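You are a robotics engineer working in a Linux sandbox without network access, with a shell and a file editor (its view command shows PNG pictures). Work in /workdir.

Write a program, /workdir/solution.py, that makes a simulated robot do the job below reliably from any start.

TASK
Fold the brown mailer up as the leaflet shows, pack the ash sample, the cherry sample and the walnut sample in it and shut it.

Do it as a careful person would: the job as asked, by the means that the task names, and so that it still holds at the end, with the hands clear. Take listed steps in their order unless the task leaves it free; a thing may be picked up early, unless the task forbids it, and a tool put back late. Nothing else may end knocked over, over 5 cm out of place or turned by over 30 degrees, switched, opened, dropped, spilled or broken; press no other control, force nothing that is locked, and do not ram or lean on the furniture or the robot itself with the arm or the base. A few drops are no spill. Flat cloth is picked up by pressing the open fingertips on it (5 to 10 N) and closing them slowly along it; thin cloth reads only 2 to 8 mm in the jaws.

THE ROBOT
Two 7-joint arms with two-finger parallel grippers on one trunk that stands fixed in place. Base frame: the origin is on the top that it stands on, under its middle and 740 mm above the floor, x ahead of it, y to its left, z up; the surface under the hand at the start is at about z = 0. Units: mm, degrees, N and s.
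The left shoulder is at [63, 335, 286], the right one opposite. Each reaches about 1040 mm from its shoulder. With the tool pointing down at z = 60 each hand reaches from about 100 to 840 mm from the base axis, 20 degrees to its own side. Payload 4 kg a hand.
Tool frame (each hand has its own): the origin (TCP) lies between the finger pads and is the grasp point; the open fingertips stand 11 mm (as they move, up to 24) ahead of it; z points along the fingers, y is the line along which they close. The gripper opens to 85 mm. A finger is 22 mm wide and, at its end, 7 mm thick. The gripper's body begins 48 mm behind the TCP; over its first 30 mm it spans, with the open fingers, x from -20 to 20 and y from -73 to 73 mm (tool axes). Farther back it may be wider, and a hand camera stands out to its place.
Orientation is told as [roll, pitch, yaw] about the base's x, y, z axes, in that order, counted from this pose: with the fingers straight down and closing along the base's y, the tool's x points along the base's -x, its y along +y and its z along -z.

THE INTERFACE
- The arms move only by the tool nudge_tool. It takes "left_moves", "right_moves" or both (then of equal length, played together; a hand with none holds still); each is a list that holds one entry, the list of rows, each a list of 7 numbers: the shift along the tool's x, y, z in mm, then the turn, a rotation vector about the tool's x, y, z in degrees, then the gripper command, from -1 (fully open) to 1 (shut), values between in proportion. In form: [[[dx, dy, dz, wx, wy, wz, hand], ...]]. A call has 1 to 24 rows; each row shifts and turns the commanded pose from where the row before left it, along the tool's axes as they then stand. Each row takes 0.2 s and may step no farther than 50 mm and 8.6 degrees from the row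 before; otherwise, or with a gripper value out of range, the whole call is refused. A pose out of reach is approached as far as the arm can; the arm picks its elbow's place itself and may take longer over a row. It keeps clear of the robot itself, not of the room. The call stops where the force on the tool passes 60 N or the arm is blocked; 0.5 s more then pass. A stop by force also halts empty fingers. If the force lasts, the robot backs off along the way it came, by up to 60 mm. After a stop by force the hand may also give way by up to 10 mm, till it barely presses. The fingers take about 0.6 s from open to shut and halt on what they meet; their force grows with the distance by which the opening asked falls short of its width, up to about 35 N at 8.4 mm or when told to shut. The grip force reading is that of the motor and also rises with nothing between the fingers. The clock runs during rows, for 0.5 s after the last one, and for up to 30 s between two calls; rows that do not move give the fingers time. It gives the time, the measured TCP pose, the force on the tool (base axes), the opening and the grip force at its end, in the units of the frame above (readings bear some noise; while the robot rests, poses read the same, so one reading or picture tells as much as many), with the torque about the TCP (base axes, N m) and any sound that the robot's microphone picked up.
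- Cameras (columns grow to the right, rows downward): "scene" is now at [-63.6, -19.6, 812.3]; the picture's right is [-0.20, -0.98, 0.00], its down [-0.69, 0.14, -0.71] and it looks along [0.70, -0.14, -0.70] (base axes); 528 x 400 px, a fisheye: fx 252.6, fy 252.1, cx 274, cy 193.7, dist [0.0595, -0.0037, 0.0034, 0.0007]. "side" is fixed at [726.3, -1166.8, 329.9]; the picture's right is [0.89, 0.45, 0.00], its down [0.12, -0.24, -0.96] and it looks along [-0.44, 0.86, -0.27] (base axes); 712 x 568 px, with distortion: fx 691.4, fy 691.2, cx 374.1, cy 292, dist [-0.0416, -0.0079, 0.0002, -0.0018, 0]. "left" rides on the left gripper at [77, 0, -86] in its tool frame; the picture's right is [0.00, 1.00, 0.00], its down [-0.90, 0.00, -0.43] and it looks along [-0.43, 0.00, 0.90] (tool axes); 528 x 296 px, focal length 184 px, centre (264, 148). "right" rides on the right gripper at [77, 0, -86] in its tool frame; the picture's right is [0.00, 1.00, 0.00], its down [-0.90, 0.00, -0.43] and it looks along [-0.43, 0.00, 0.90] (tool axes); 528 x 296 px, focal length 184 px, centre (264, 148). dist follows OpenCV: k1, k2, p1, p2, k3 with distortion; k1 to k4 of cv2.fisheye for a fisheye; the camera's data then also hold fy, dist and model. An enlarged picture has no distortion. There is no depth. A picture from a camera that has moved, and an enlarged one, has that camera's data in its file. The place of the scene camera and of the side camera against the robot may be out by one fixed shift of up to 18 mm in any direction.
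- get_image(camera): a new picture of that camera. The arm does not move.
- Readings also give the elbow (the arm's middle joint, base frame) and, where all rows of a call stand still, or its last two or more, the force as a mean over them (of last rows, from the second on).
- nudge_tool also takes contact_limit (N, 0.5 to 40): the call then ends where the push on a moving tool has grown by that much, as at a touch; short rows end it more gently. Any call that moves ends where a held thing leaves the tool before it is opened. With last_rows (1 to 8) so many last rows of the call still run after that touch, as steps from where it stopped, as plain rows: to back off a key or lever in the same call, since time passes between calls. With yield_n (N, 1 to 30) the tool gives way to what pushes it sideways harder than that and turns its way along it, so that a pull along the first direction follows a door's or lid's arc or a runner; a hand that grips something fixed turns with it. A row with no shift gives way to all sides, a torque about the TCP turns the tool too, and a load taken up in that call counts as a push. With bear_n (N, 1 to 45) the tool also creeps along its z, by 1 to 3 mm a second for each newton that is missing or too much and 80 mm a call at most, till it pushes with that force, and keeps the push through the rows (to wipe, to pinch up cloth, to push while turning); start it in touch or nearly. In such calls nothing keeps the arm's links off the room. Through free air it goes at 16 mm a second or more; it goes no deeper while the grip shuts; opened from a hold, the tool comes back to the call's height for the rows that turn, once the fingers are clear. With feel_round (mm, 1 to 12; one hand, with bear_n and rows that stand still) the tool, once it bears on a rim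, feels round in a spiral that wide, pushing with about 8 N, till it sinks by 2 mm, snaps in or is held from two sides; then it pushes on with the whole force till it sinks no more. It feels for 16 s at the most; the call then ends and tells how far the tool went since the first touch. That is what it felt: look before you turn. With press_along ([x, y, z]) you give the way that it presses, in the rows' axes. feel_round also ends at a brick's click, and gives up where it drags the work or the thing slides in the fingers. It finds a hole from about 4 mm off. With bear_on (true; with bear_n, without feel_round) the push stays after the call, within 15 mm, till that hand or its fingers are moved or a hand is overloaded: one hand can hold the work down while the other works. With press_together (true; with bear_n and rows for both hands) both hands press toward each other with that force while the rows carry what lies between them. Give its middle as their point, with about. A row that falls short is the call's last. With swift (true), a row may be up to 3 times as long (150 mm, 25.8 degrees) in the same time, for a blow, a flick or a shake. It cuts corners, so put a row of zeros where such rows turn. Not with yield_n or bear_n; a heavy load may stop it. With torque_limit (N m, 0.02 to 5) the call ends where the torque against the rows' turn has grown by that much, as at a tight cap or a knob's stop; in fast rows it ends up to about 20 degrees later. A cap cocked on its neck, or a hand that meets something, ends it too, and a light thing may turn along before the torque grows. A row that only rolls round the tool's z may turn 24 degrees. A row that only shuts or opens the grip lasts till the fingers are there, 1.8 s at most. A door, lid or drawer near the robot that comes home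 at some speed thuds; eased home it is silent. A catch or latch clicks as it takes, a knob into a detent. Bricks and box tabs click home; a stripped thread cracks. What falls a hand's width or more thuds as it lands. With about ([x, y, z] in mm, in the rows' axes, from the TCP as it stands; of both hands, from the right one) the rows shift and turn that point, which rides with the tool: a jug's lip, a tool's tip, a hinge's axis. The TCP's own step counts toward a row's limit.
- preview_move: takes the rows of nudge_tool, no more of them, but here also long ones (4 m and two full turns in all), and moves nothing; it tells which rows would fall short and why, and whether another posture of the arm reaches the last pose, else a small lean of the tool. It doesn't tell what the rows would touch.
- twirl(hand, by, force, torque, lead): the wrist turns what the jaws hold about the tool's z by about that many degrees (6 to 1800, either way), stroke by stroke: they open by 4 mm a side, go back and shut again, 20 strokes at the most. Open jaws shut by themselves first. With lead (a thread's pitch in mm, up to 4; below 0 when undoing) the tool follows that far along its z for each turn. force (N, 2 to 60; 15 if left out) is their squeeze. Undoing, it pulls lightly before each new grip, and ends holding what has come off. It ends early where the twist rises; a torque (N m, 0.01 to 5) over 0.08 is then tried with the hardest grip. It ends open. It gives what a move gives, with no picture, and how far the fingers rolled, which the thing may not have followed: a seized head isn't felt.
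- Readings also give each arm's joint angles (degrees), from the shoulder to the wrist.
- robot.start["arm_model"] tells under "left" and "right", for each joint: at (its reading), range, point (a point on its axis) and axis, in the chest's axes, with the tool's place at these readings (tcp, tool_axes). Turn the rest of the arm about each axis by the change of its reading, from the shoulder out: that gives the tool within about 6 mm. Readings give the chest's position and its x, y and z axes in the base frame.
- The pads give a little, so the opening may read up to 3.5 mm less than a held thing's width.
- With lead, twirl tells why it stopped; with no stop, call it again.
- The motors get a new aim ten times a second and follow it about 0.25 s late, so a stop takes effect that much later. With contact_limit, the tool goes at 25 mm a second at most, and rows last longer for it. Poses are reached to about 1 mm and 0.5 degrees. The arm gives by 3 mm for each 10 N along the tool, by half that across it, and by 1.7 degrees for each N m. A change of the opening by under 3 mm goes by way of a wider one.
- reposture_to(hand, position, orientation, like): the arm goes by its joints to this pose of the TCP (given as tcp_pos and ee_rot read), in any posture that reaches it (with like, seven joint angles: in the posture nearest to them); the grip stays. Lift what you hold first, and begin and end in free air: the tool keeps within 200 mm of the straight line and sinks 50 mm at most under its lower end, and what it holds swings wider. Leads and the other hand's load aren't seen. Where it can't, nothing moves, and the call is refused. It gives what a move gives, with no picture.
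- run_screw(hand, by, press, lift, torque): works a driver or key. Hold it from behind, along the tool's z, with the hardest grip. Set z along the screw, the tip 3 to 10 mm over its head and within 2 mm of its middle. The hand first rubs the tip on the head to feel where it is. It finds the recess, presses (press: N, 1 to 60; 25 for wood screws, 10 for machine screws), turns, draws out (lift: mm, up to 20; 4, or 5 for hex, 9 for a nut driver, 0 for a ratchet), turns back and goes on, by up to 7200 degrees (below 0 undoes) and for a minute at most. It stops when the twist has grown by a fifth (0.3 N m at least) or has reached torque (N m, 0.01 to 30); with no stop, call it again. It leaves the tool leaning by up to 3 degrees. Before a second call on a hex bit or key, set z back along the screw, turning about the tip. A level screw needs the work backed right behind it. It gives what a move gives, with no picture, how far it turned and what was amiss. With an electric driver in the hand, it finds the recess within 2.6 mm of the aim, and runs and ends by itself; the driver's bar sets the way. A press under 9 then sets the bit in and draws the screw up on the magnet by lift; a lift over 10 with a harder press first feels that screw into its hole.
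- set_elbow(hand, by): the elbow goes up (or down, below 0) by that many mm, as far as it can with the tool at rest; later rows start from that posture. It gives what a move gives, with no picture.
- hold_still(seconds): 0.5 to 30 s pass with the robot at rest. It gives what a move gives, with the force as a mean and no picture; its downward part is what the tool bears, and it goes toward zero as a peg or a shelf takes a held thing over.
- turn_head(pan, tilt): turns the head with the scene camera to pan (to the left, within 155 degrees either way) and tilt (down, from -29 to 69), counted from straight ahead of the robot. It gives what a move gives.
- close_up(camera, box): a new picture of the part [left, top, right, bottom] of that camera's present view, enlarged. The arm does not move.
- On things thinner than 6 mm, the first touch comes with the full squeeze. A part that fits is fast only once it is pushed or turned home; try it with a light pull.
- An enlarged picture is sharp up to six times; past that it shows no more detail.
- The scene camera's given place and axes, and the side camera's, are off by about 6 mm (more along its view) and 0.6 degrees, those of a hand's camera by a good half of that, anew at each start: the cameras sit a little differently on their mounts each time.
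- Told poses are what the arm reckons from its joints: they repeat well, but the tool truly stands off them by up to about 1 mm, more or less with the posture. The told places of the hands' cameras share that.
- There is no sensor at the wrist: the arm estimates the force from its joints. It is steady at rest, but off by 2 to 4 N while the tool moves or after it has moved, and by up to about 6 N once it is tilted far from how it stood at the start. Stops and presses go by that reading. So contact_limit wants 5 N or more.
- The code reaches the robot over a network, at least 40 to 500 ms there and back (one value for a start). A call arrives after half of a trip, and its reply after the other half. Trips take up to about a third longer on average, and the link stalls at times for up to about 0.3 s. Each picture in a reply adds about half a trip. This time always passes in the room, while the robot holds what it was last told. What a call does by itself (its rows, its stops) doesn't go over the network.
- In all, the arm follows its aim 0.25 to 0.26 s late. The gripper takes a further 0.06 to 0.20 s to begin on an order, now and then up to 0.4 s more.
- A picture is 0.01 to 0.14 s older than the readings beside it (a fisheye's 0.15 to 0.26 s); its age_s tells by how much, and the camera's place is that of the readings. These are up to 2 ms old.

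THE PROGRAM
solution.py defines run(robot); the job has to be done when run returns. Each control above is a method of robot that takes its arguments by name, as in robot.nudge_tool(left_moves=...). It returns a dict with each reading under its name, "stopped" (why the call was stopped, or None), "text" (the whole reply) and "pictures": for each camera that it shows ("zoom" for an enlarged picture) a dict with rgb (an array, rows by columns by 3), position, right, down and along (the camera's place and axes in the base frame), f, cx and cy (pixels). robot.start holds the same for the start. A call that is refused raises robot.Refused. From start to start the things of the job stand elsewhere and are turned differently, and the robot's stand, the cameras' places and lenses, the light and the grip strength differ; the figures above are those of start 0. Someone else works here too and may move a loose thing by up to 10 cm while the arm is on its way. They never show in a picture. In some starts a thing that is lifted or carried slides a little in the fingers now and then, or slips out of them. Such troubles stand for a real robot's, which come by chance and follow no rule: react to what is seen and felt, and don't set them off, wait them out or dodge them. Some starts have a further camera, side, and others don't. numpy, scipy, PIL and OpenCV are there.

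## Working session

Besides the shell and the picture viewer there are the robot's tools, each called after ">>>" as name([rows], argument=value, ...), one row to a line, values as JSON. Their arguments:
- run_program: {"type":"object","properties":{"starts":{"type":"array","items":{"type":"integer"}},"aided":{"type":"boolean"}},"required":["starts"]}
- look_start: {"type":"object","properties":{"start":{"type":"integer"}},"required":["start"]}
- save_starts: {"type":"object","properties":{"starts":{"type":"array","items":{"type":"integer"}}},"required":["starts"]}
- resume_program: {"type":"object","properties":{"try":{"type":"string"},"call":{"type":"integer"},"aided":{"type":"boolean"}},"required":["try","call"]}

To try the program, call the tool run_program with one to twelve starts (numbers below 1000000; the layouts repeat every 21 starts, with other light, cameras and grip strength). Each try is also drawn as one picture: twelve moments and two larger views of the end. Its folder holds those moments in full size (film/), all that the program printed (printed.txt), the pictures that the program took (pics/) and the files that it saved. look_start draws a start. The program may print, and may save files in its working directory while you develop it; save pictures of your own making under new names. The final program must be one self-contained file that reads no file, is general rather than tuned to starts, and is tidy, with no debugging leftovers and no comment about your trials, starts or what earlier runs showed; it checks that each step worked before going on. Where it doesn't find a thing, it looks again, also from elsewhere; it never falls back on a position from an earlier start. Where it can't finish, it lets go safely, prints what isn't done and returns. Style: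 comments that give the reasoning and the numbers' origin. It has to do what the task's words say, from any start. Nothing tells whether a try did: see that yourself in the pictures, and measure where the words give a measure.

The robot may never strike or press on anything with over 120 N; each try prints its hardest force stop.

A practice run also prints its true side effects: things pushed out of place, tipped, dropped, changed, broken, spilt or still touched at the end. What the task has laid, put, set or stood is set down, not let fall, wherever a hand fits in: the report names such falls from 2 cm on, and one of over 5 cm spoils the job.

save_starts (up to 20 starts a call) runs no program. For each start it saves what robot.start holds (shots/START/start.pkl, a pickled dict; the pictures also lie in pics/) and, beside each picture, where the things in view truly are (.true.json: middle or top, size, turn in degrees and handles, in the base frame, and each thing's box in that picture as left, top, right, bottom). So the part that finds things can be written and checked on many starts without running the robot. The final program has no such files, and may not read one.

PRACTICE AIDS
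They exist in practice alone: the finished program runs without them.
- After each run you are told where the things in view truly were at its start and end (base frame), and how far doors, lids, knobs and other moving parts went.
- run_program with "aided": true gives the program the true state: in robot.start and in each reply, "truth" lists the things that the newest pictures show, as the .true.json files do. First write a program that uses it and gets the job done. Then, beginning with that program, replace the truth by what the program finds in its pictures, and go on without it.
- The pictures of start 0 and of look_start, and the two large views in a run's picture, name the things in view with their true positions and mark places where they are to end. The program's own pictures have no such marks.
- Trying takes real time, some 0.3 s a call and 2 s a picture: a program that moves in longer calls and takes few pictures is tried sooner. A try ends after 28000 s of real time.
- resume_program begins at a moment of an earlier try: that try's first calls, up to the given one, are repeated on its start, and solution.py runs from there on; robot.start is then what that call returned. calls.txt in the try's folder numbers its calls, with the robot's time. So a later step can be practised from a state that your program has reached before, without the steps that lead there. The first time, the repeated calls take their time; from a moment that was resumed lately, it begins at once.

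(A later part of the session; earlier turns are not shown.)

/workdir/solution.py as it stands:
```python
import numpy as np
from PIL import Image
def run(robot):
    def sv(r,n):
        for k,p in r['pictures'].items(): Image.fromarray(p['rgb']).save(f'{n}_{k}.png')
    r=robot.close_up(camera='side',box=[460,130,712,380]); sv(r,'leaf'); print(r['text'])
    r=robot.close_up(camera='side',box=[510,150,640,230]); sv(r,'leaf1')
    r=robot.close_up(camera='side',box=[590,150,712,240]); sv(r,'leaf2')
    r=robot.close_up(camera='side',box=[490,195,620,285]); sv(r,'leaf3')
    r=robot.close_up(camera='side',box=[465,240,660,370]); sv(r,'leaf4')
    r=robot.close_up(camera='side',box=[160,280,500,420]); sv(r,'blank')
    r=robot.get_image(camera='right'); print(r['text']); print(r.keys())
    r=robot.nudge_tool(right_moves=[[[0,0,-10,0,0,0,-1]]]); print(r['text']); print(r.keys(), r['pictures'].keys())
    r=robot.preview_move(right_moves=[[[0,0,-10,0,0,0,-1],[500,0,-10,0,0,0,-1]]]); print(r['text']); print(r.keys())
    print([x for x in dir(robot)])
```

View /workdir/pics/sides.png

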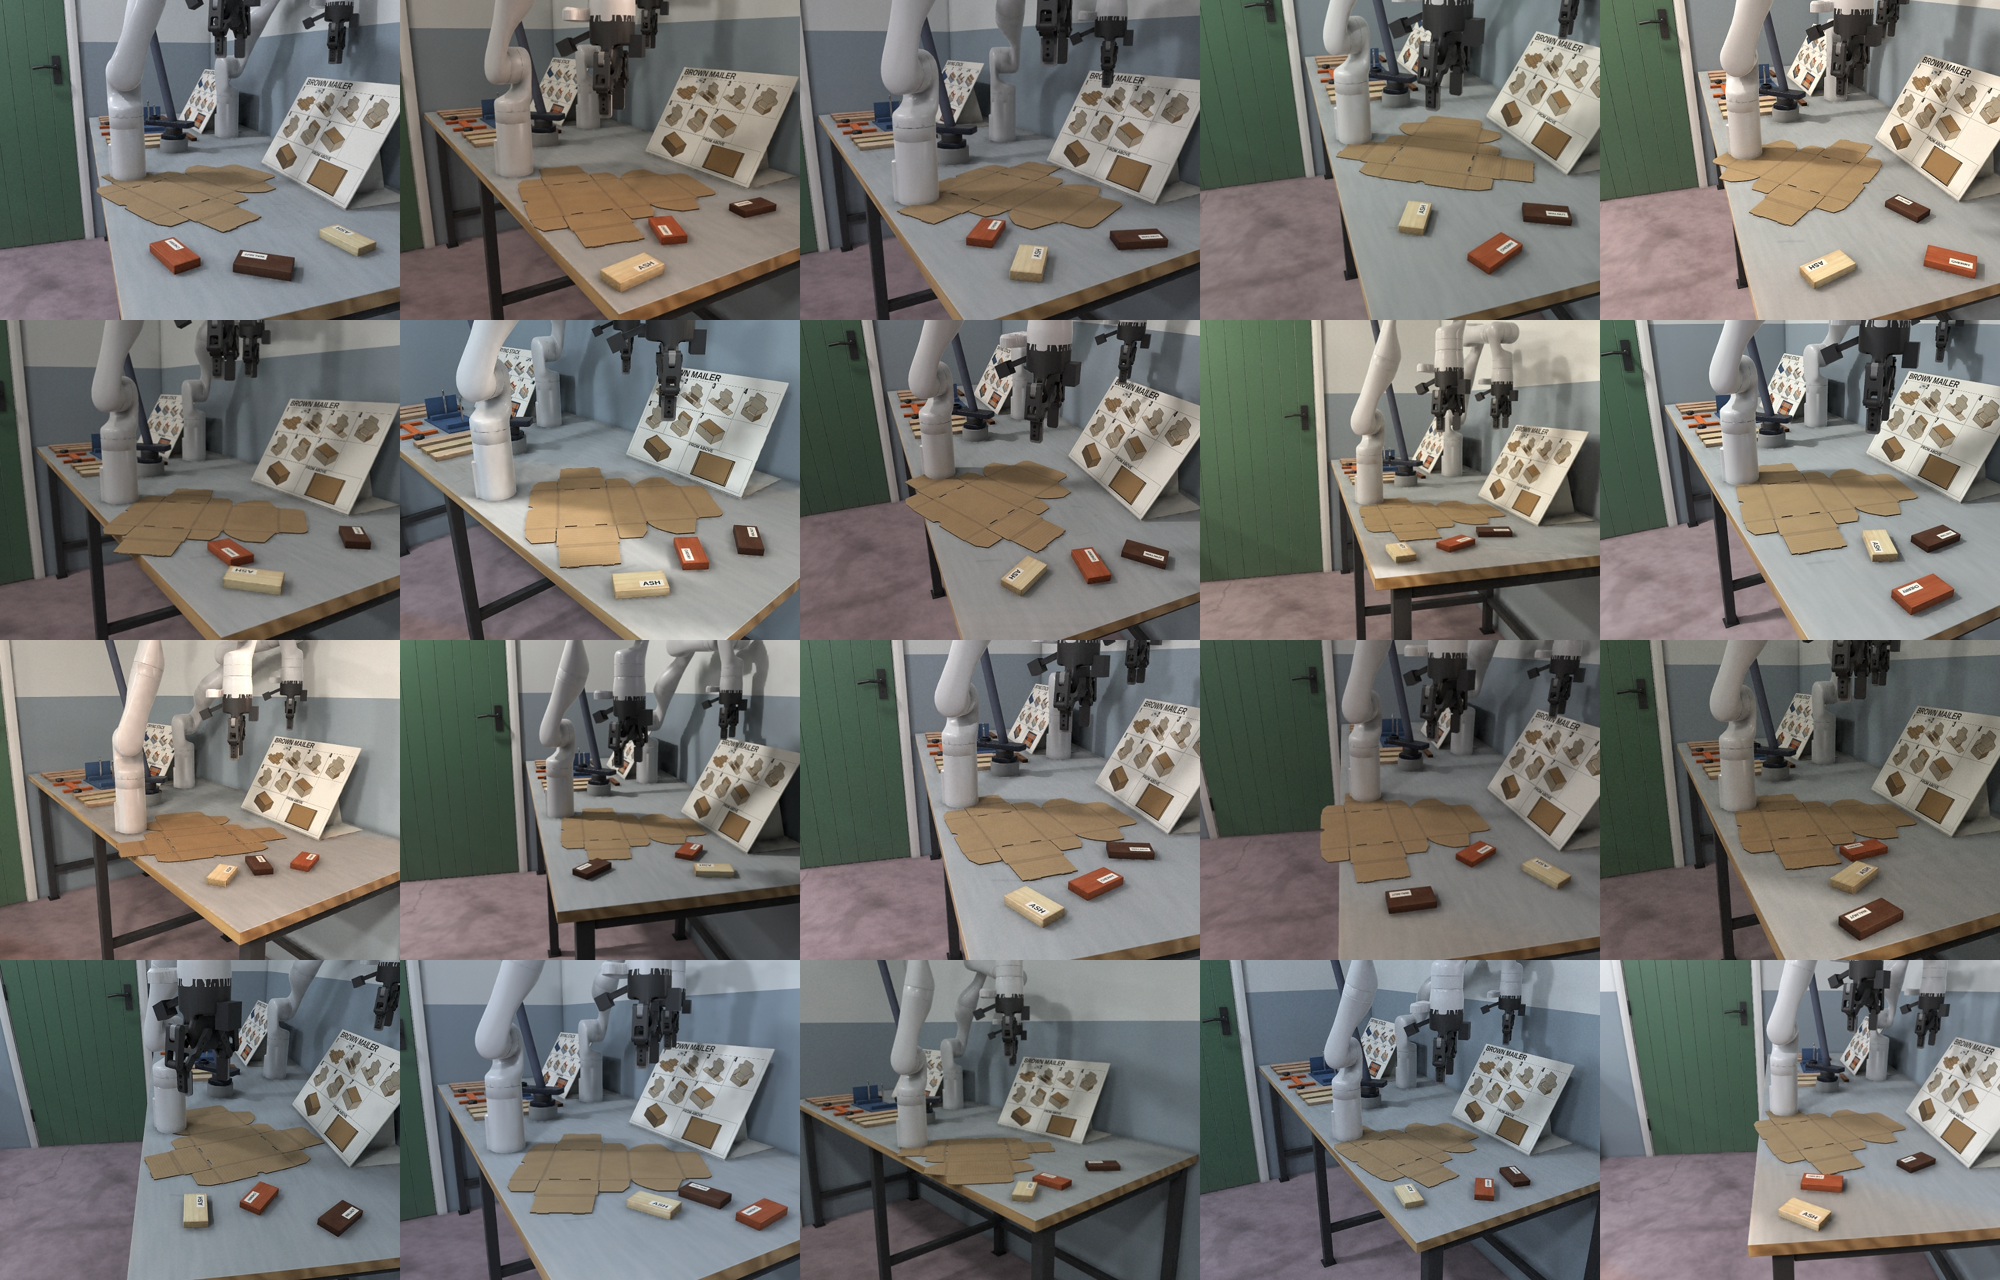

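```bash
cd /workdir; ls runs/002_start0 runs/002_start0/*/; cat runs/002_start0/printed.txt | head; cat runs/002_start0/calls.txt
```

```text
runs/002_start0:
blank_zoom.png
calls.txt
film
film.png
leaf1_zoom.png
leaf2_zoom.png
leaf3_zoom.png
leaf4_zoom.png
leaf_zoom.png
pics
printed.txt
solution.py

runs/002_start0/film/:
00_0s.png
01_0s.png
02_0s.png
03_5s.png
04_5s.png
05_5s.png
06_5s.png
07_5s.png
08_5s.png
09_7s.png
10_7s.png
11_7s.png

runs/002_start0/pics/:
000_left.json
000_left.png
000_right.json
000_right.png
000_scene.json
000_scene.png
000_side.json
000_side.png
001_zoom.json
001_zoom.png
002_zoom.json
002_zoom.png
003_zoom.json
003_zoom.png
004_zoom.json
004_zoom.png
005_zoom.json
005_zoom.png
006_zoom.json
006_zoom.png
007_right.json
007_right.png
2.25 times; it has an f, cx and cy of its own
taken
dict_keys(['stopped', 'text', 'taken', 'pictures'])
clock: 6.5
left_tcp_pos: [543.3, -11.0, 318.2]
left_ee_rot: [0.0, 0.0, 0.0]
left_wrist_force: [0.0, -0.3, 0.5]
left_ft_torque: [0.07, 0.01, -0.05]
left_gripper_width: 85.1
left_gripper_force: 0.1
1 0.2 s close_up
2 1.0 s close_up
3 1.9 s close_up
4 2.7 s close_up
5 3.5 s close_up
6 4.4 s close_up
7 5.2 s get_image
8 6.5 s nudge_tool
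9 6.9 s preview_move
```

View /workdir/runs/002_start0/film.png

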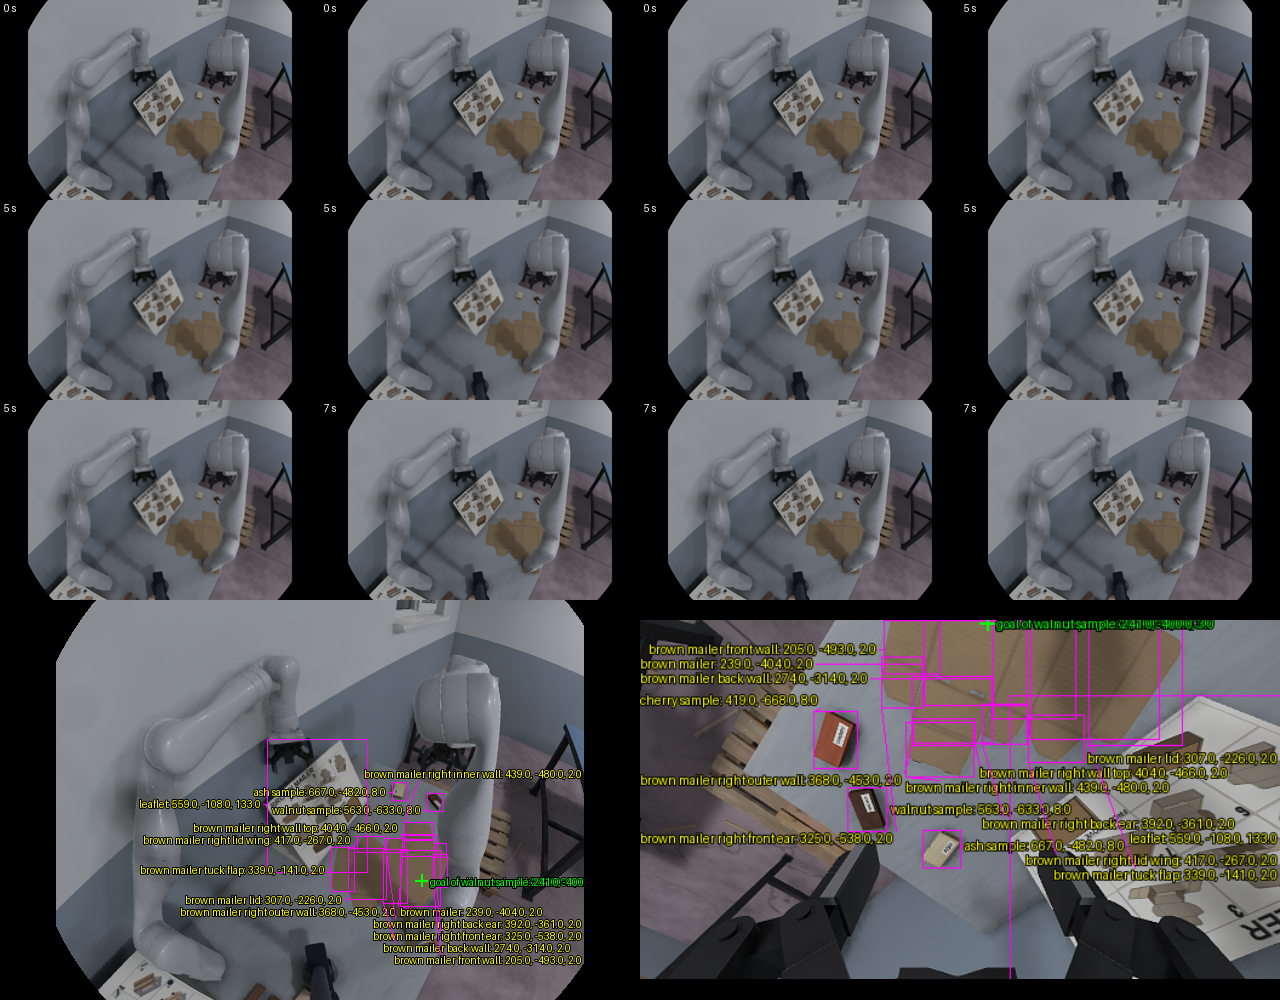

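View /workdir/runs/002_start0/leaf_zoom.png

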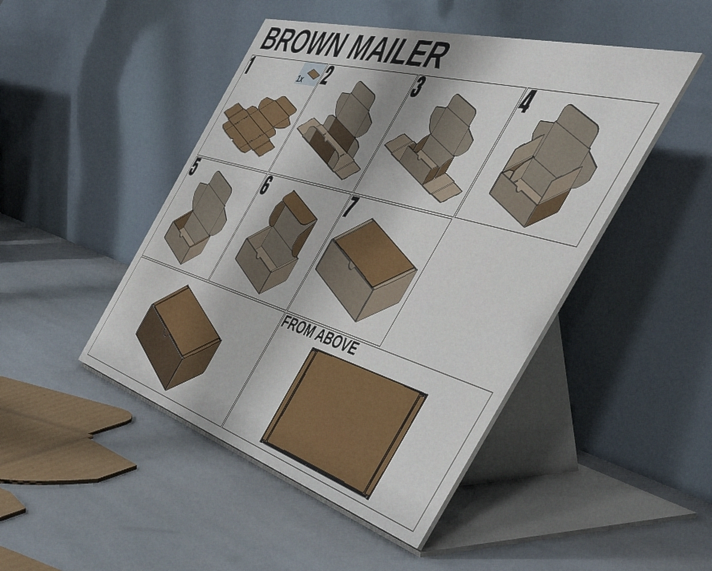

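View /workdir/runs/002_start0/leaf1_zoom.png

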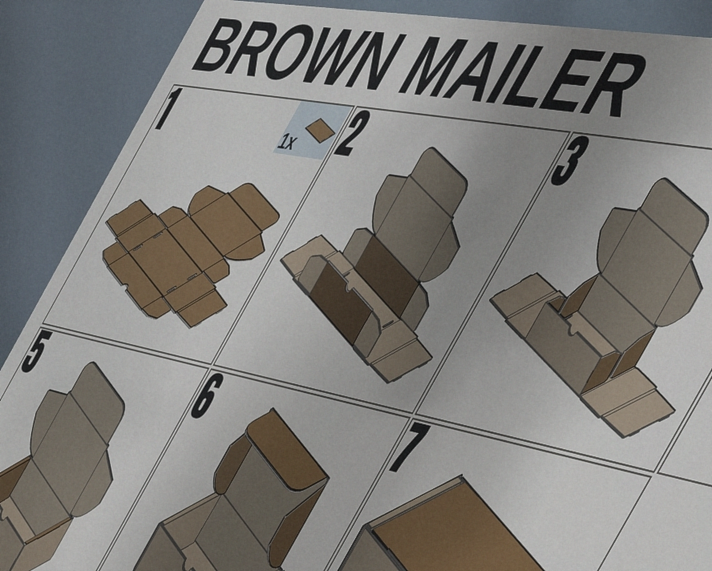

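View /workdir/runs/002_start0/leaf3_zoom.png

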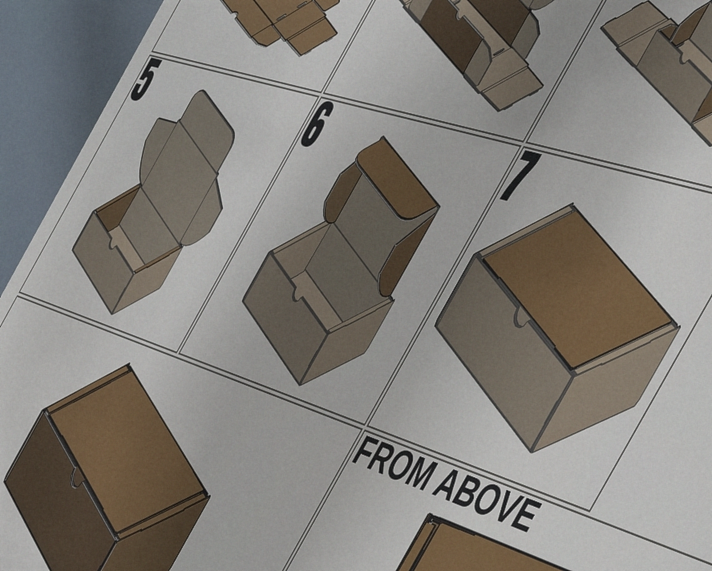

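View /workdir/runs/002_start0/blank_zoom.png

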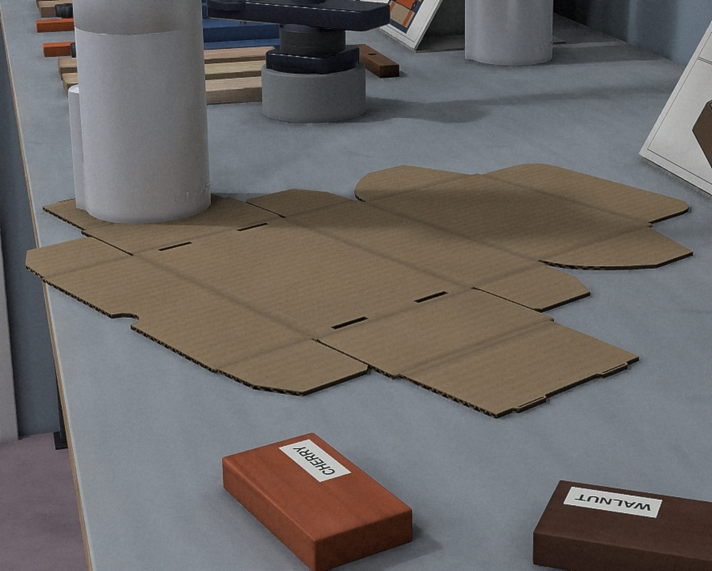

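```bash
mkdir -p /workdir/dev; cd /workdir; cat > dev/util.py <<'E'
import numpy as np, cv2, json, glob, pickle
from PIL import Image
def project(cam,P):
    P=np.asarray(P,float)
    d=P-np.array(cam['position'])
    x=d@np.array(cam['right']); y=d@np.array(cam['down']); z=d@np.array(cam['along'])
    ok=z>5
    zz=np.where(ok,z,1)
    a,b=x/zz,y/zz
    m=cam.get('model')
    if m=='fisheye':
        r=np.hypot(x,y)+1e-9; th=np.arctan2(r,z); k=cam['dist']
        td=th*(1+k[0]*th**2+k[1]*th**4+k[2]*th**6+k[3]*th**8)
        a,b=x/r*td,y/r*td; ok=th<1.4
    elif m=='radial':
        k1,k2,p1,p2,k3=cam['dist']; r2=a*a+b*b
        ok&=r2<1.2
        s=1+k1*r2+k2*r2**2+k3*r2**3
        a,b=a*s+2*p1*a*b+p2*(r2+2*a*a), b*s+p1*(r2+2*b*b)+2*p2*a*b
    u=cam['cx']+cam['f']*a; v=cam['cy']+cam.get('fy',cam['f'])*b
    return np.where(ok,u,-1e4),np.where(ok,v,-1e4)
def topview(cam,x0=-250,x1=900,y0=-950,y1=450,res=2.0,z=0):
    # picture: up = +x, left = +y
    xs=np.arange(x1,x0,-res); ys=np.arange(y1,y0,-res)
    X,Y=np.meshgrid(xs,ys,indexing='ij')
    u,v=project(cam,np.stack([X,Y,np.full_like(X,z)],-1))
    return cv2.remap(cam['rgb'],(u-.5).astype(np.float32),(v-.5).astype(np.float32),cv2.INTER_LINEAR)
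def load(path):
    c=json.load(open(path[:-4]+'.json')); c['rgb']=np.array(Image.open(path).convert('RGB')); return c
def truth(s):
    th={}
    for f in glob.glob(f'/workdir/shots/{s}/pics/*.true.json'):
        for t in json.load(open(f))['things']: th[t['name']]=t
    return th
def sheet(ims,cols,path,scale=1.0):
    ims=[cv2.resize(i,None,fx=scale,fy=scale,interpolation=cv2.INTER_AREA) if scale!=1 else i for i in ims]
    h=max(i.shape[0] for i in ims); w=max(i.shape[1] for i in ims)
    rows=(len(ims)+cols-1)//cols
    W=np.zeros((rows*h,cols*w,3),np.uint8)
    for k,i in enumerate(ims): W[k//cols*h:k//cols*h+i.shape[0],k%cols*w:k%cols*w+i.shape[1]]=i
    Image.fromarray(W).save(path)
E
python3 - <<'E'
import sys; sys.path.insert(0,'/workdir/dev')
from util import *
ims=[]
for s in range(20):
    c=load(f'/workdir/shots/{s}/pics/000_side.png')
    res=3.2
    im=topview(c,res=res).copy()
    P=lambda x,y:(int((450-y)/res),int((900-x)/res))
    for y in(330,-330): cv2.circle(im,P(60,y),int(46/res),(255,0,0),1)
    cv2.circle(im,P(63,335),int(730/res),(0,255,0),1)
    cv2.circle(im,P(0,0),3,(255,0,0),1)
    t=truth(s)['leaflet']; a=np.radians(t['yaw']); u=np.array([np.cos(a),np.sin(a)]); v=np.array([-u[1],u[0]])
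    pts=[np.array(t['centre'][:2])+i*210*u+j*96*v for i,j in((1,1),(1,-1),(-1,-1),(-1,1))]
    cv2.polylines(im,[np.array([P(*p) for p in pts])],True,(255,255,0),1)
    cv2.putText(im,str(s),(5,20),0,.7,(255,255,255),2)
    ims.append(im)
sheet(ims,5,'/workdir/pics/tops.png')
E
```

```text
(no output)
```

View /workdir/pics/tops.png

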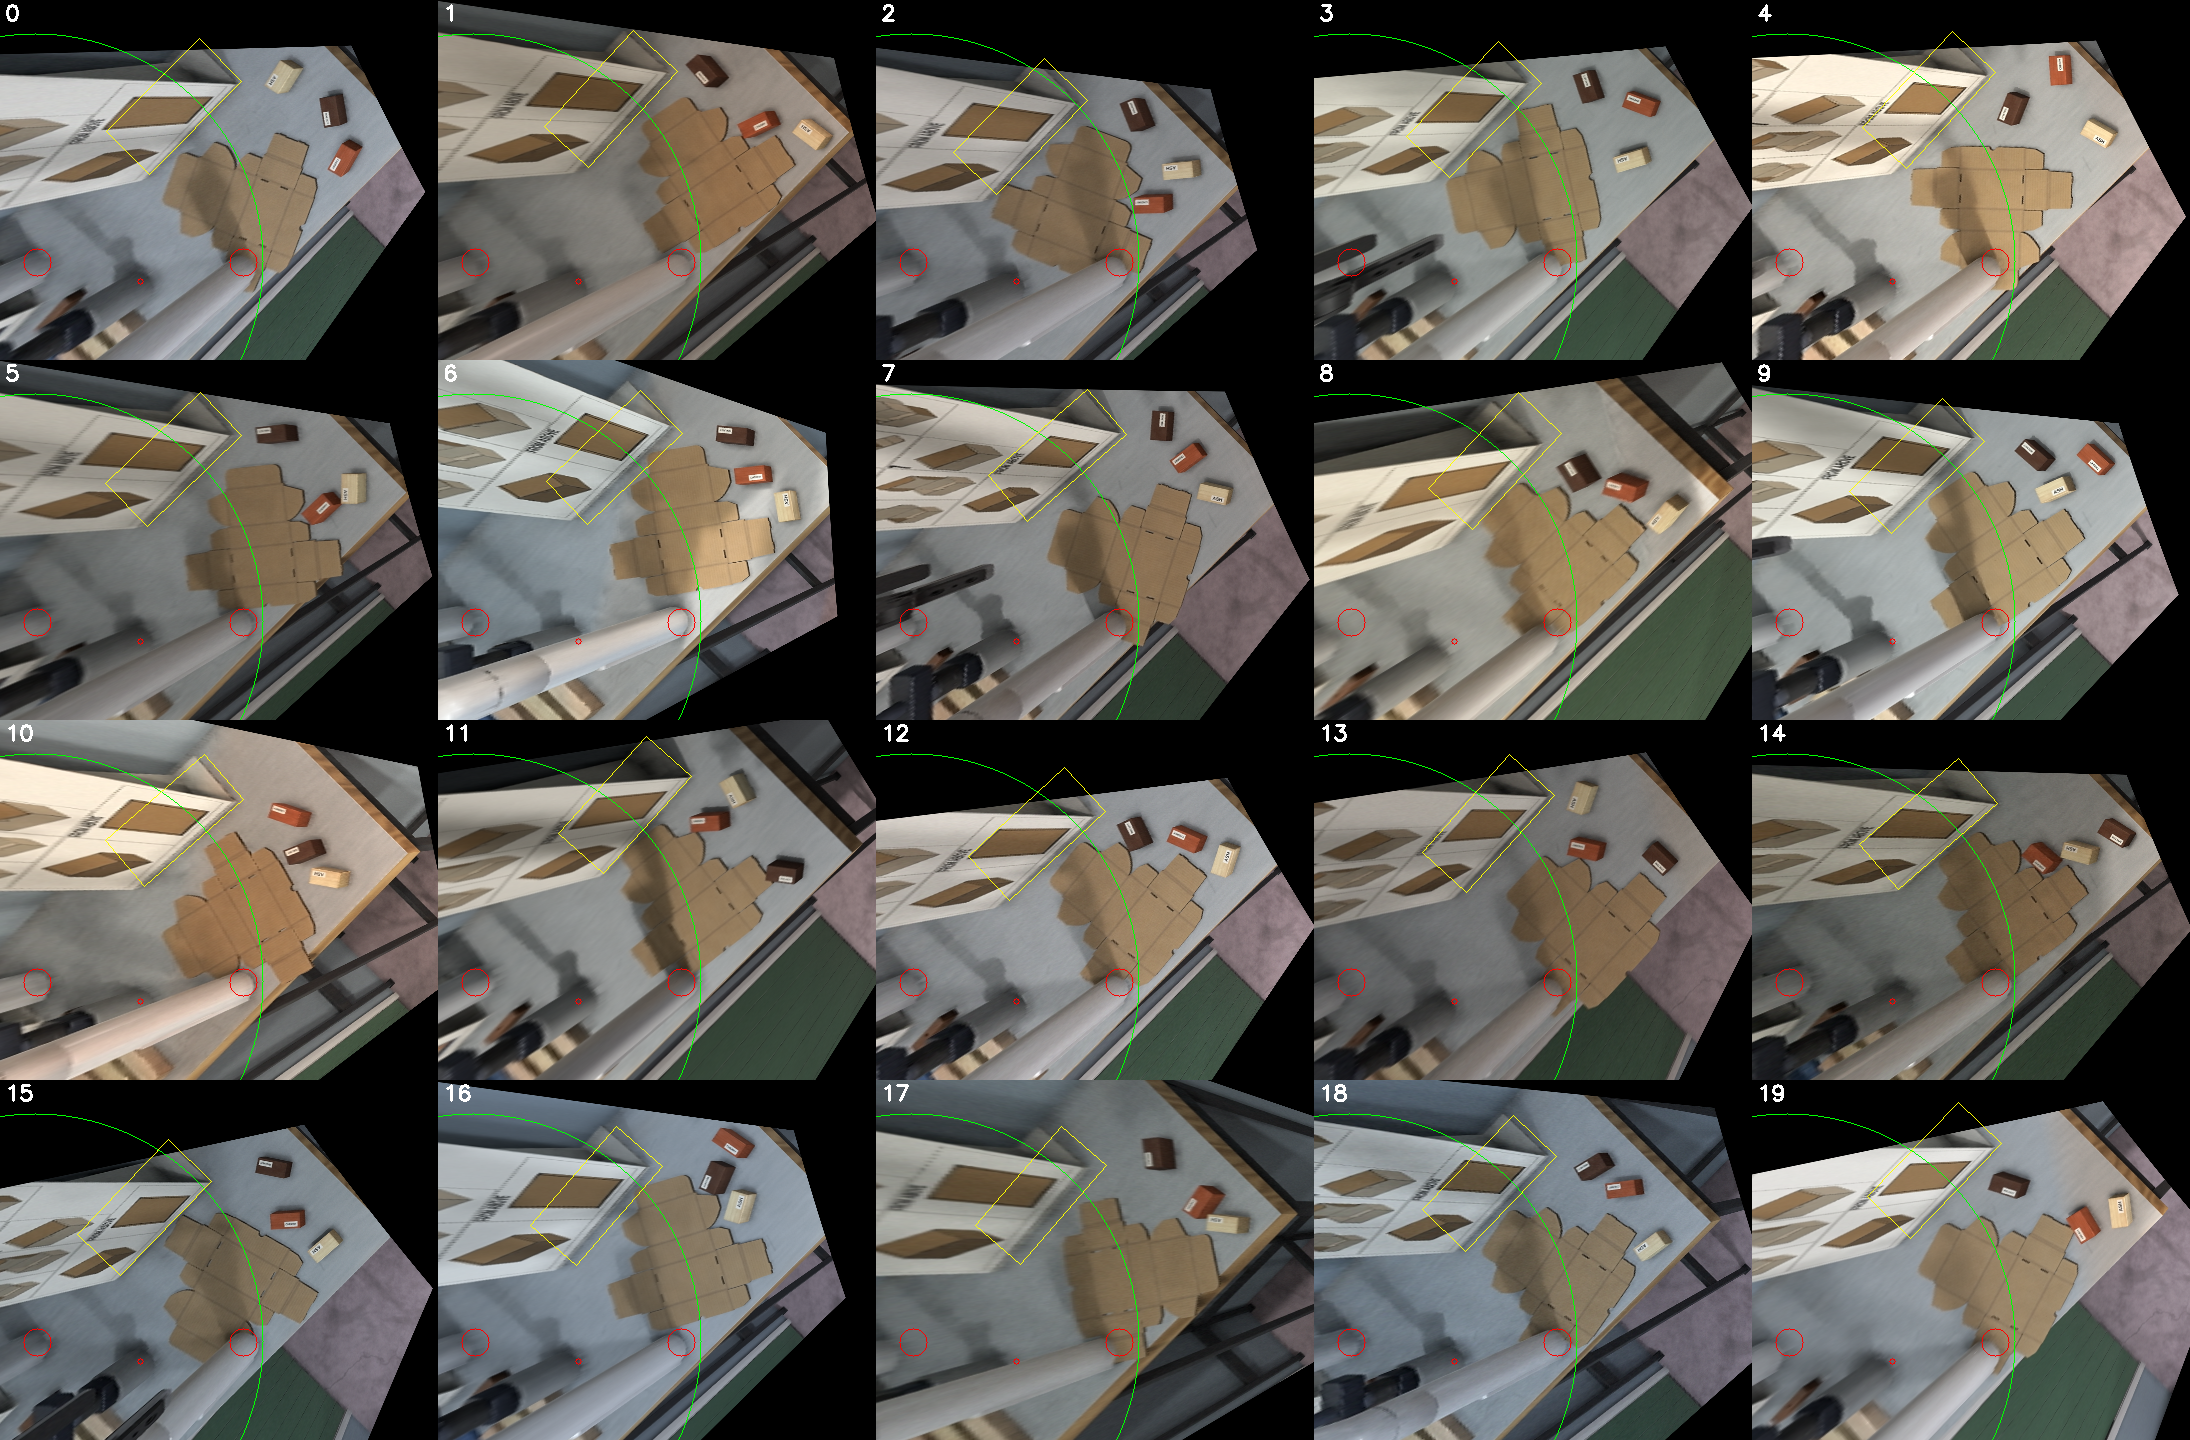

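```bash
cd /workdir; cat > dev/lib0.py <<'E'
import numpy as np, cv2, time
from PIL import Image
from scipy.spatial.transform import Rotation as Rot
DOWN=np.diag([-1.,1.,-1.])
def rot(axis,deg):
    a=np.asarray(axis,float); return Rot.from_rotvec(a/np.linalg.norm(a)*np.radians(deg)).as_matrix()
def rz(d): return rot([0,0,1],d)
def rpy2R(r): return Rot.from_euler('xyz',r,degrees=True).as_matrix()@DOWN
def R2rpy(R): return [float(x) for x in Rot.from_matrix(R@DOWN).as_euler('xyz',degrees=True)]
def V(*a): return np.array(a,float)
def gcmd(w): return float(np.clip(1-2*w/85.,-1,1))
class Bot:
    def __init__(s,robot):
        s.r=robot; s.last=robot.start; s.n=0
        s.g={h:gcmd(robot.start[h+'_gripper_width']) for h in('left','right')}
        for h in s.g:
            if s.g[h]>.95: s.g[h]=1.
        s.truth={}
        s.note(robot.start)
    def note(s,r):
        if 'left_tcp_pos' in r: s.last=r
        for t in (r.get('truth') or []): s.truth[t['name']]=t
        return r
    def pose(s,h): return V(*s.last[h+'_tcp_pos']),rpy2R(s.last[h+'_ee_rot'])
    def force(s,h): return V(*s.last[h+'_wrist_force'])
    def say(s,tag,hands=('left','right')):
        r=s.last
        print(tag,'t',r['clock'],'stop',r['stopped'],' | '.join(f"{h[0]} {r[h+'_tcp_pos']} {r[h+'_ee_rot']} F{r[h+'_wrist_force']} w{r[h+'_gripper_width']}" for h in hands),[ (k,r[k]) for k in r if 'sound' in k or 'heard' in k])
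    def go(s,left=None,right=None,step=40,turn=8,hold=0,start=None,**kw):
        """left/right: lists of (p,R,width or None)"""
        ways={h:w for h,w in(('left',left),('right',right)) if w is not None}
        cur={h:(start[h] if start and h in start else s.pose(h)) for h in ways}
        rows={h:[] for h in ways}
        n=max(len(w) for w in ways.values())
        for i in range(n):
            seg={}
            m=1
            for h,w in ways.items():
                p,R,*g=w[min(i,len(w)-1)]
                p0,R0=cur[h]
                rv=Rot.from_matrix(R0.T@R).as_rotvec()
                g1=s.g[h] if not g or g[0] is None else gcmd(g[0])
                seg[h]=(p0,R0,V(*p),rv,s.g[h],g1)
                m=max(m,int(np.ceil(np.linalg.norm(p-p0)/step)),int(np.ceil(np.degrees(np.linalg.norm(rv))/turn)))
            for h,(p0,R0,p,rv,g0,g1) in seg.items():
                Rk=R0
                for k in range(m):
                    d=Rk.T@(p-p0)/m
                    rows[h].append([*map(float,d),*map(float,np.degrees(rv)/m),g0+(g1-g0)*(k+1)/m])
                    Rk=Rk@Rot.from_rotvec(rv/m).as_matrix()
                cur[h]=(p,Rk); s.g[h]=g1
        for h in ways: rows[h]+=[[0,0,0,0,0,0,s.g[h]]]*hold
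        N=len(next(iter(rows.values())))
        for i in range(0,N,24):
            r=s.note(s.r.nudge_tool(**{h+'_moves':[rows[h][i:i+24]] for h in rows},**kw))
            if r['stopped']: break
        return r
    def mv(s,h,p,R=None,w=None,**kw):
        return s.go(**{h:[(V(*p),s.pose(h)[1] if R is None else R,w)]},**kw)
    def grip(s,h,w):
        s.g[h]=gcmd(w)
        return s.note(s.r.nudge_tool(**{h+'_moves':[[[0,0,0,0,0,0,s.g[h]]]]}))
    def rep(s,h,p,R,like=None):
        kw={} if like is None else {'like':[float(x) for x in like]}
        return s.note(s.r.reposture_to(hand=h,position=[float(x) for x in p],orientation=R2rpy(R),**kw))
    def pic(s,cam,tag=None):
        r=s.note(s.r.get_image(camera=cam)); c=r['pictures'][cam]
        if tag: s.save(c,tag)
        return c
    def save(s,c,tag):
        s.n+=1
        im=c['rgb'].copy(); cv2.putText(im,tag,(4,16),0,.55,(255,255,0),2)
        Image.fromarray(im).save(f's{s.n:02d}_{tag}.png')
    def zoom(s,cam,P,half,tag=None):
        c=s.cams[cam] if hasattr(s,'cams') and cam in s.cams else s.r.start['pictures'].get(cam) or s.pic(cam)
        if not hasattr(s,'cams'): s.cams={}
        s.cams[cam]=c
        u,v=project(c,P); k=c['f']*half/np.linalg.norm(V(*P)-c['position'])
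        H,W=c['rgb'].shape[:2]
        box=[int(max(0,u-k)),int(max(0,v-k*H/W)),int(min(W,u+k)),int(min(H,v+k*H/W))]
        r=s.note(s.r.close_up(camera=cam,box=box)); z=r['pictures']['zoom']
        if tag: s.save(z,tag)
        s.fresh=[t['name'] for t in r.get('truth') or []]
        return z
    def angles(s):
        ab=lambda n:''.join(w[0] if w in('left','right') else w[:4]+'.' for w in n.split()[2:] if w!='wall')
        print('   ',' '.join(f"{ab(n)}={t['now']:.0f}" for n,t in s.truth.items() if 'now' in t and n in getattr(s,'fresh',[n])), '| box',s.truth['brown mailer']['centre'],s.truth['brown mailer']['yaw'],s.truth['brown mailer']['tilt'])
def project(cam,P):
    P=np.asarray(P,float)
    d=P-np.array(cam['position'])
    x=d@np.array(cam['right']); y=d@np.array(cam['down']); z=d@np.array(cam['along'])
    zz=np.where(z>5,z,1)
    a,b=x/zz,y/zz
    if cam.get('model')=='fisheye':
        r=np.hypot(x,y)+1e-9; th=np.arctan2(r,z); k=cam['dist']
        td=th*(1+k[0]*th**2+k[1]*th**4+k[2]*th**6+k[3]*th**8)
        a,b=x/r*td,y/r*td
    return cam['cx']+cam['f']*a,cam['cy']+cam.get('fy',cam['f'])*b
E
cat > dev/e1.py <<'E'
def run(robot):
    b=Bot(robot)
    print(robot.start.get('truth')[:2])
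    b.mv('right',[400,-300,250],rz(0)@DOWN,0); b.say('a')
    b.zoom('side',[400,-300,330],200,'closed')
    b.mv('right',[400,-300,250],rz(-60)@DOWN,0); b.say('a')
    b.zoom('side',[400,-300,330],200,'closed')
    b.grip('right',40)
    b.zoom('side',[400,-300,330],200,'half')
    b.grip('right',85)
    b.zoom('side',[400,-300,330],200,'open')
    b.mv('right',[400,-300,250],rz(-150+180)@DOWN,0); b.say('a')
    b.zoom('side',[400,-300,330],200,'closed')
    b.mv('right',[230,-200,300],rz(0)@DOWN,85); b.say('a')
    b.pic('right','above')
    b.mv('right',[200,-204,50],None,0); b.say('a')
    r=b.mv('right',[200,-204,10],contact_limit=6); b.say('touch'); print(r['text'])
    for i in range(3):
        b.go(right=[b.pose('right')],hold=2); b.say('still',['right'])
    for i in range(4):
        b.note(robot.nudge_tool(right_moves=[[[0,0,1,0,0,0,1]]])); b.say('+1',['right'])
    for i in range(3):
        b.note(robot.nudge_tool(right_moves=[[[0,0,0,0,0,0,1]]])); b.say('0',['right'])
    b.note(robot.nudge_tool(right_moves=[[[0,0,-20,0,0,0,1]]])); b.say('up',['right'])
    b.grip('right',85)
    r=b.mv('right',[200,-204,0],contact_limit=6); b.say('touch open')
    r=b.note(robot.nudge_tool(right_moves=[[[0,0,0,0,0,0,-1]]*3],bear_n=10)); b.say('bear'); print(r['text'])
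    p,R=b.pose('right')
    b.go(right=[(p+V(0,80,0),R)],step=10,bear_n=10); b.say('slide')
    b.zoom('side',[200,-204,50],350,'slid'); b.angles()
    p,R=b.pose('right')
    b.go(right=[(p,rz(20)@R)],turn=3,bear_n=10); b.say('turn')
    b.zoom('side',[200,-204,50],350,'turned'); b.angles()
    b.mv('right',p+V(0,0,200))
    b.note(robot.turn_head(pan=0,tilt=69))
    b.pic('scene','scene')
E
cat > mk.sh <<'E'
#!/bin/bash
cd /workdir; cat "$@" > solution.py; python3 -m py_compile solution.py
E
chmod +x mk.sh; ./mk.sh dev/lib0.py dev/e1.py
cat > sh.py <<'E'
import sys,glob,os; sys.path.insert(0,'/workdir/dev')
from util import *
# usage: sh.py [run] [cols] [scale] [first] [last]
a=sys.argv[1:]
d=sorted(glob.glob('/workdir/runs/*'),key=os.path.getmtime)[-1] if not a or a[0]=='-' else glob.glob(f'/workdir/runs/{a[0]}*')[0]
fs=sorted(glob.glob(d+'/s[0-9][0-9]*_*.png'))
if len(a)>3: fs=fs[int(a[3]):int(a[4]) if len(a)>4 else None]
print(d,len(fs))
sheet([np.array(Image.open(f).convert('RGB')) for f in fs],int(a[1]) if len(a)>1 else 3,'/workdir/pics/sheet.png',float(a[2]) if len(a)>2 else .7)
E
```

```text
(no output)
```

>>> run_program(starts=[2], aided=true)

```text
start 2: the program ran to its end; ended at 40 s after 35 calls; force stops 0; side effects: none; picture: runs/003_start2/film.png
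truly, at the start (base frame, mm): brown mailer middle [192.0, -204.0, 2.0], turned -111.0 degrees; ash sample middle [377.0, -560.0, 8.0], turned 95.0 degrees; brown mailer inside top [196.0, -205.0, 3.0], turned -111.0 degrees; cherry sample middle [274.0, -473.0, 8.0], turned 91.0 degrees; walnut sample middle [543.0, -425.0, 8.0], turned 22.0 degrees; leaflet middle [495.0, -13.0, 133.0], turned -44.0 degrees; brown mailer left lid wing middle [412.0, -160.0, 2.0], turned to 0.0 degrees (shut 90.0, open 0.0); brown mailer left back ear middle [325.0, -117.0, 2.0], turned to 0.0 degrees (shut 90.0, open 0.0); brown mailer left inner wall middle [267.0, -4.0, 2.0], turned to 0.0 degrees (shut 90.0, open 0.0); brown mailer left wall top middle [254.0, -39.0, 2.0], turned to 0.0 degrees (shut 90.0, open 0.0); brown mailer lid middle [370.0, -270.0, 2.0], turned to -0.0 degrees (shut 90.0, open 0.0); brown mailer left outer wall middle [240.0, -75.0, 2.0], turned to 0.0 degrees (shut 90.0, open 0.0); brown mailer tuck flap middle [455.0, -302.0, 2.0], turned to -0.0 degrees (shut 90.0, open 0.0); brown mailer back wall middle [282.0, -237.0, 2.0], turned to -0.0 degrees (shut 90.0, open 0.0); brown mailer right lid wing middle [330.0, -381.0, 2.0], turned to 0.0 degrees (shut 90.0, open 0.0); brown mailer left front ear middle [148.0, -51.0, 2.0], turned to -0.0 degrees (shut 90.0, open 0.0)
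truly, at the end (base frame, mm): brown mailer middle [192.0, -204.0, 2.0], turned -111.0 degrees; ash sample middle [377.0, -560.0, 8.0], turned 95.0 degrees; brown mailer inside top [196.0, -205.0, 3.0], turned -111.0 degrees; cherry sample middle [274.0, -473.0, 8.0], turned 91.0 degrees; walnut sample middle [543.0, -425.0, 8.0], turned 22.0 degrees; brown mailer left outer wall middle [240.0, -75.0, 2.0], turned to 0.0 degrees (shut 90.0, open 0.0); brown mailer left wall top middle [254.0, -39.0, 2.0], turned to 0.0 degrees (shut 90.0, open 0.0); brown mailer left front ear middle [148.0, -51.0, 2.0], turned to -0.0 degrees (shut 90.0, open 0.0); brown mailer left back ear middle [325.0, -117.0, 2.0], turned to 0.0 degrees (shut 90.0, open 0.0); brown mailer front wall middle [102.0, -170.0, 2.0], turned to 0.0 degrees (shut 90.0, open 0.0); brown mailer back wall middle [282.0, -237.0, 2.0], turned to -0.0 degrees (shut 90.0, open 0.0); brown mailer left inner wall middle [267.0, -4.0, 2.0], turned to 0.0 degrees (shut 90.0, open 0.0); leaflet middle [495.0, -13.0, 133.0], turned -44.0 degrees; brown mailer left lid wing middle [412.0, -160.0, 2.0], turned to 0.0 degrees (shut 90.0, open 0.0); brown mailer lid middle [370.0, -270.0, 2.0], turned to -0.0 degrees (shut 90.0, open 0.0); brown mailer right outer wall middle [144.0, -333.0, 2.0], turned to 0.0 degrees (shut 90.0, open 0.0)
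truly, parts that move: brown mailer left lid wing turns from 90 (shut) to 0 (open) degrees: 0 at the start, 0 to 0 on the way, 0 at the end; brown mailer left back ear turns from 90 (shut) to 0 (open) degrees: 0 at the start, 0 to 0 on the way, 0 at the end; brown mailer left inner wall turns from 90 (shut) to 0 (open) degrees: 0 at the start, 0 to 0 on the way, 0 at the end; brown mailer left wall top turns from 90 (shut) to 0 (open) degrees: 0 at the start, 0 to 0 on the way, 0 at the end; brown mailer lid turns from 90 (shut) to 0 (open) degrees: -0 at the start, -0 to -0 on the way, -0 at the end; brown mailer left outer wall turns from 90 (shut) to 0 (open) degrees: 0 at the start, 0 to 0 on the way, 0 at the end; brown mailer tuck flap turns from 90 (shut) to 0 (open) degrees: -0 at the start, -0 to -0 on the way, -0 at the end; brown mailer back wall turns from 90 (shut) to 0 (open) degrees: -0 at the start, -0 to -0 on the way, -0 at the end
r [209.0, -201.5, 132.3] [0.0, 0.1, -0.4] F[0.3, -1.1, -0.7] w0.0 []
+1 t 24.2 stop None r [209.0, -201.5, 132.3] [0.0, 0.1, -0.4] F[0.1, -1.0, -0.6] w0.0 []
0 t 25.1 stop None r [209.0, -201.5, 132.3] [0.0, 0.1, -0.4] F[-0.1, -1.4, -0.6] w0.0 []
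0 t 25.9 stop None r [209.0, -201.5, 132.3] [0.0, 0.1, -0.4] F[0.0, -1.2, -0.8] w0.0 []
0 t 26.8 stop None r [209.0, -201.5, 132.3] [0.0, 0.1, -0.4] F[0.1, -1.2, -0.5] w0.0 []
up t 27.6 stop None r [208.9, -201.4, 152.1] [0.1, 0.1, -0.4] F[0.2, -0.4, -0.4] w0.0 []
touch open t 30.4 stop None l [452.9, -82.3, 255.1] [0.0, -0.1, 0.0] F[-0.2, -0.8, -0.4] w85.2 | r [208.4, -201.9, 133.5] [0.0, 0.1, -0.4] F[0.2, 0.0, -0.9] w85.2 []
bear t 31.5 stop None l [452.9, -82.3, 255.1] [-0.1, -0.1, 0.0] F[-0.5, -0.8, -0.3] w85.2 | r [215.0, -202.8, 128.5] [3.2, 4.5, 1.1] F[28.6, -12.5, -18.6] w85.2 []
clock: 31.5
left_tcp_pos: [452.9, -82.3, 255.1]
left_ee_rot: [-0.1, -0.1, 0.0]
left_wrist_force: [-0.5, -0.8, -0.3]
left_ft_torque: [0.08, 0.0, 0.06]
left_gripper_width: 85.2
left_gripper_force: 0.1
left_joint angles: [68.7, 43.2, 49.1, 62.9, 148.7, -86.0, -26.2]
left_elbow: [173.0, 61.1, 588.9]
right_tcp_pos: [215.0, -202.8, 128.5]
right_ee_rot: [3.2, 4.5, 1.1]
right_wrist_force: [28.6, -12.5, -18.6]
right_ft_torque: [2.08, 3.67, 0.72]
right_gripper_width: 85.2
right_gripper_force: 0.0
right_joint angles: [83.8, 72.8, 128.4, 143.6, -45.8, 101.1, -110.2]
right_elbow: [118.9, 69.0, 406.2]
right hand out of reach, approached as far as the arm can: row 1 (row 1: the arm would meet the robot's body; short by 0.0 mm and 0.0 degrees)
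right joints allow a turn about the tool's z of: [70.0, -360.0]
chest position: [-0.2, -0.1, 285.7]
chest axes: [[1.0, 0.0, 0.0], [0.0, 1.0, 0.0], [0.0, 0.0, 1.0]]
head pan, tilt: [-13.3, 68.8]
slide t 34.1 stop None l [452.9, -82.3, 255.1] [0.0, -0.1, 0.0] F[-0.8, -0.7, -0.5] w85.2 | r [210.3, -122.2, 98.9] [-0.2, 0.0, -0.4] F[-0.6, -0.3, -1.2] w85.2 []
    llid.wing.=0 lback.ear.=0 linne.=0 ltop.=0 lid.=-0 loute.=0 back.=-0 lfron.ear.=-0 fron.=0 route.=0 | box [192.0, -204.0, 2.0] -111.0 0
turn t 37.0 stop stopped in row 7 (right hand): the arm was blocked (upper arm on the robot's body); the commanded pose is now the measured one l [452.9, -82.3, 255.0] [0.0, -0.1, 0.0] F[-0.8, -0.7, -0.9] w85.2 | r [213.9, -125.3, 74.9] [-0.1, 0.4, 17.3] F[-0.9, 0.6, -1.1] w85.2 []
    llid.wing.=0 lback.ear.=0 linne.=0 ltop.=0 lid.=-0 loute.=0 back.=-0 lfron.ear.=-0 fron.=0 route.=0 | box [192.0, -204.0, 2.0] -111.0 0
```

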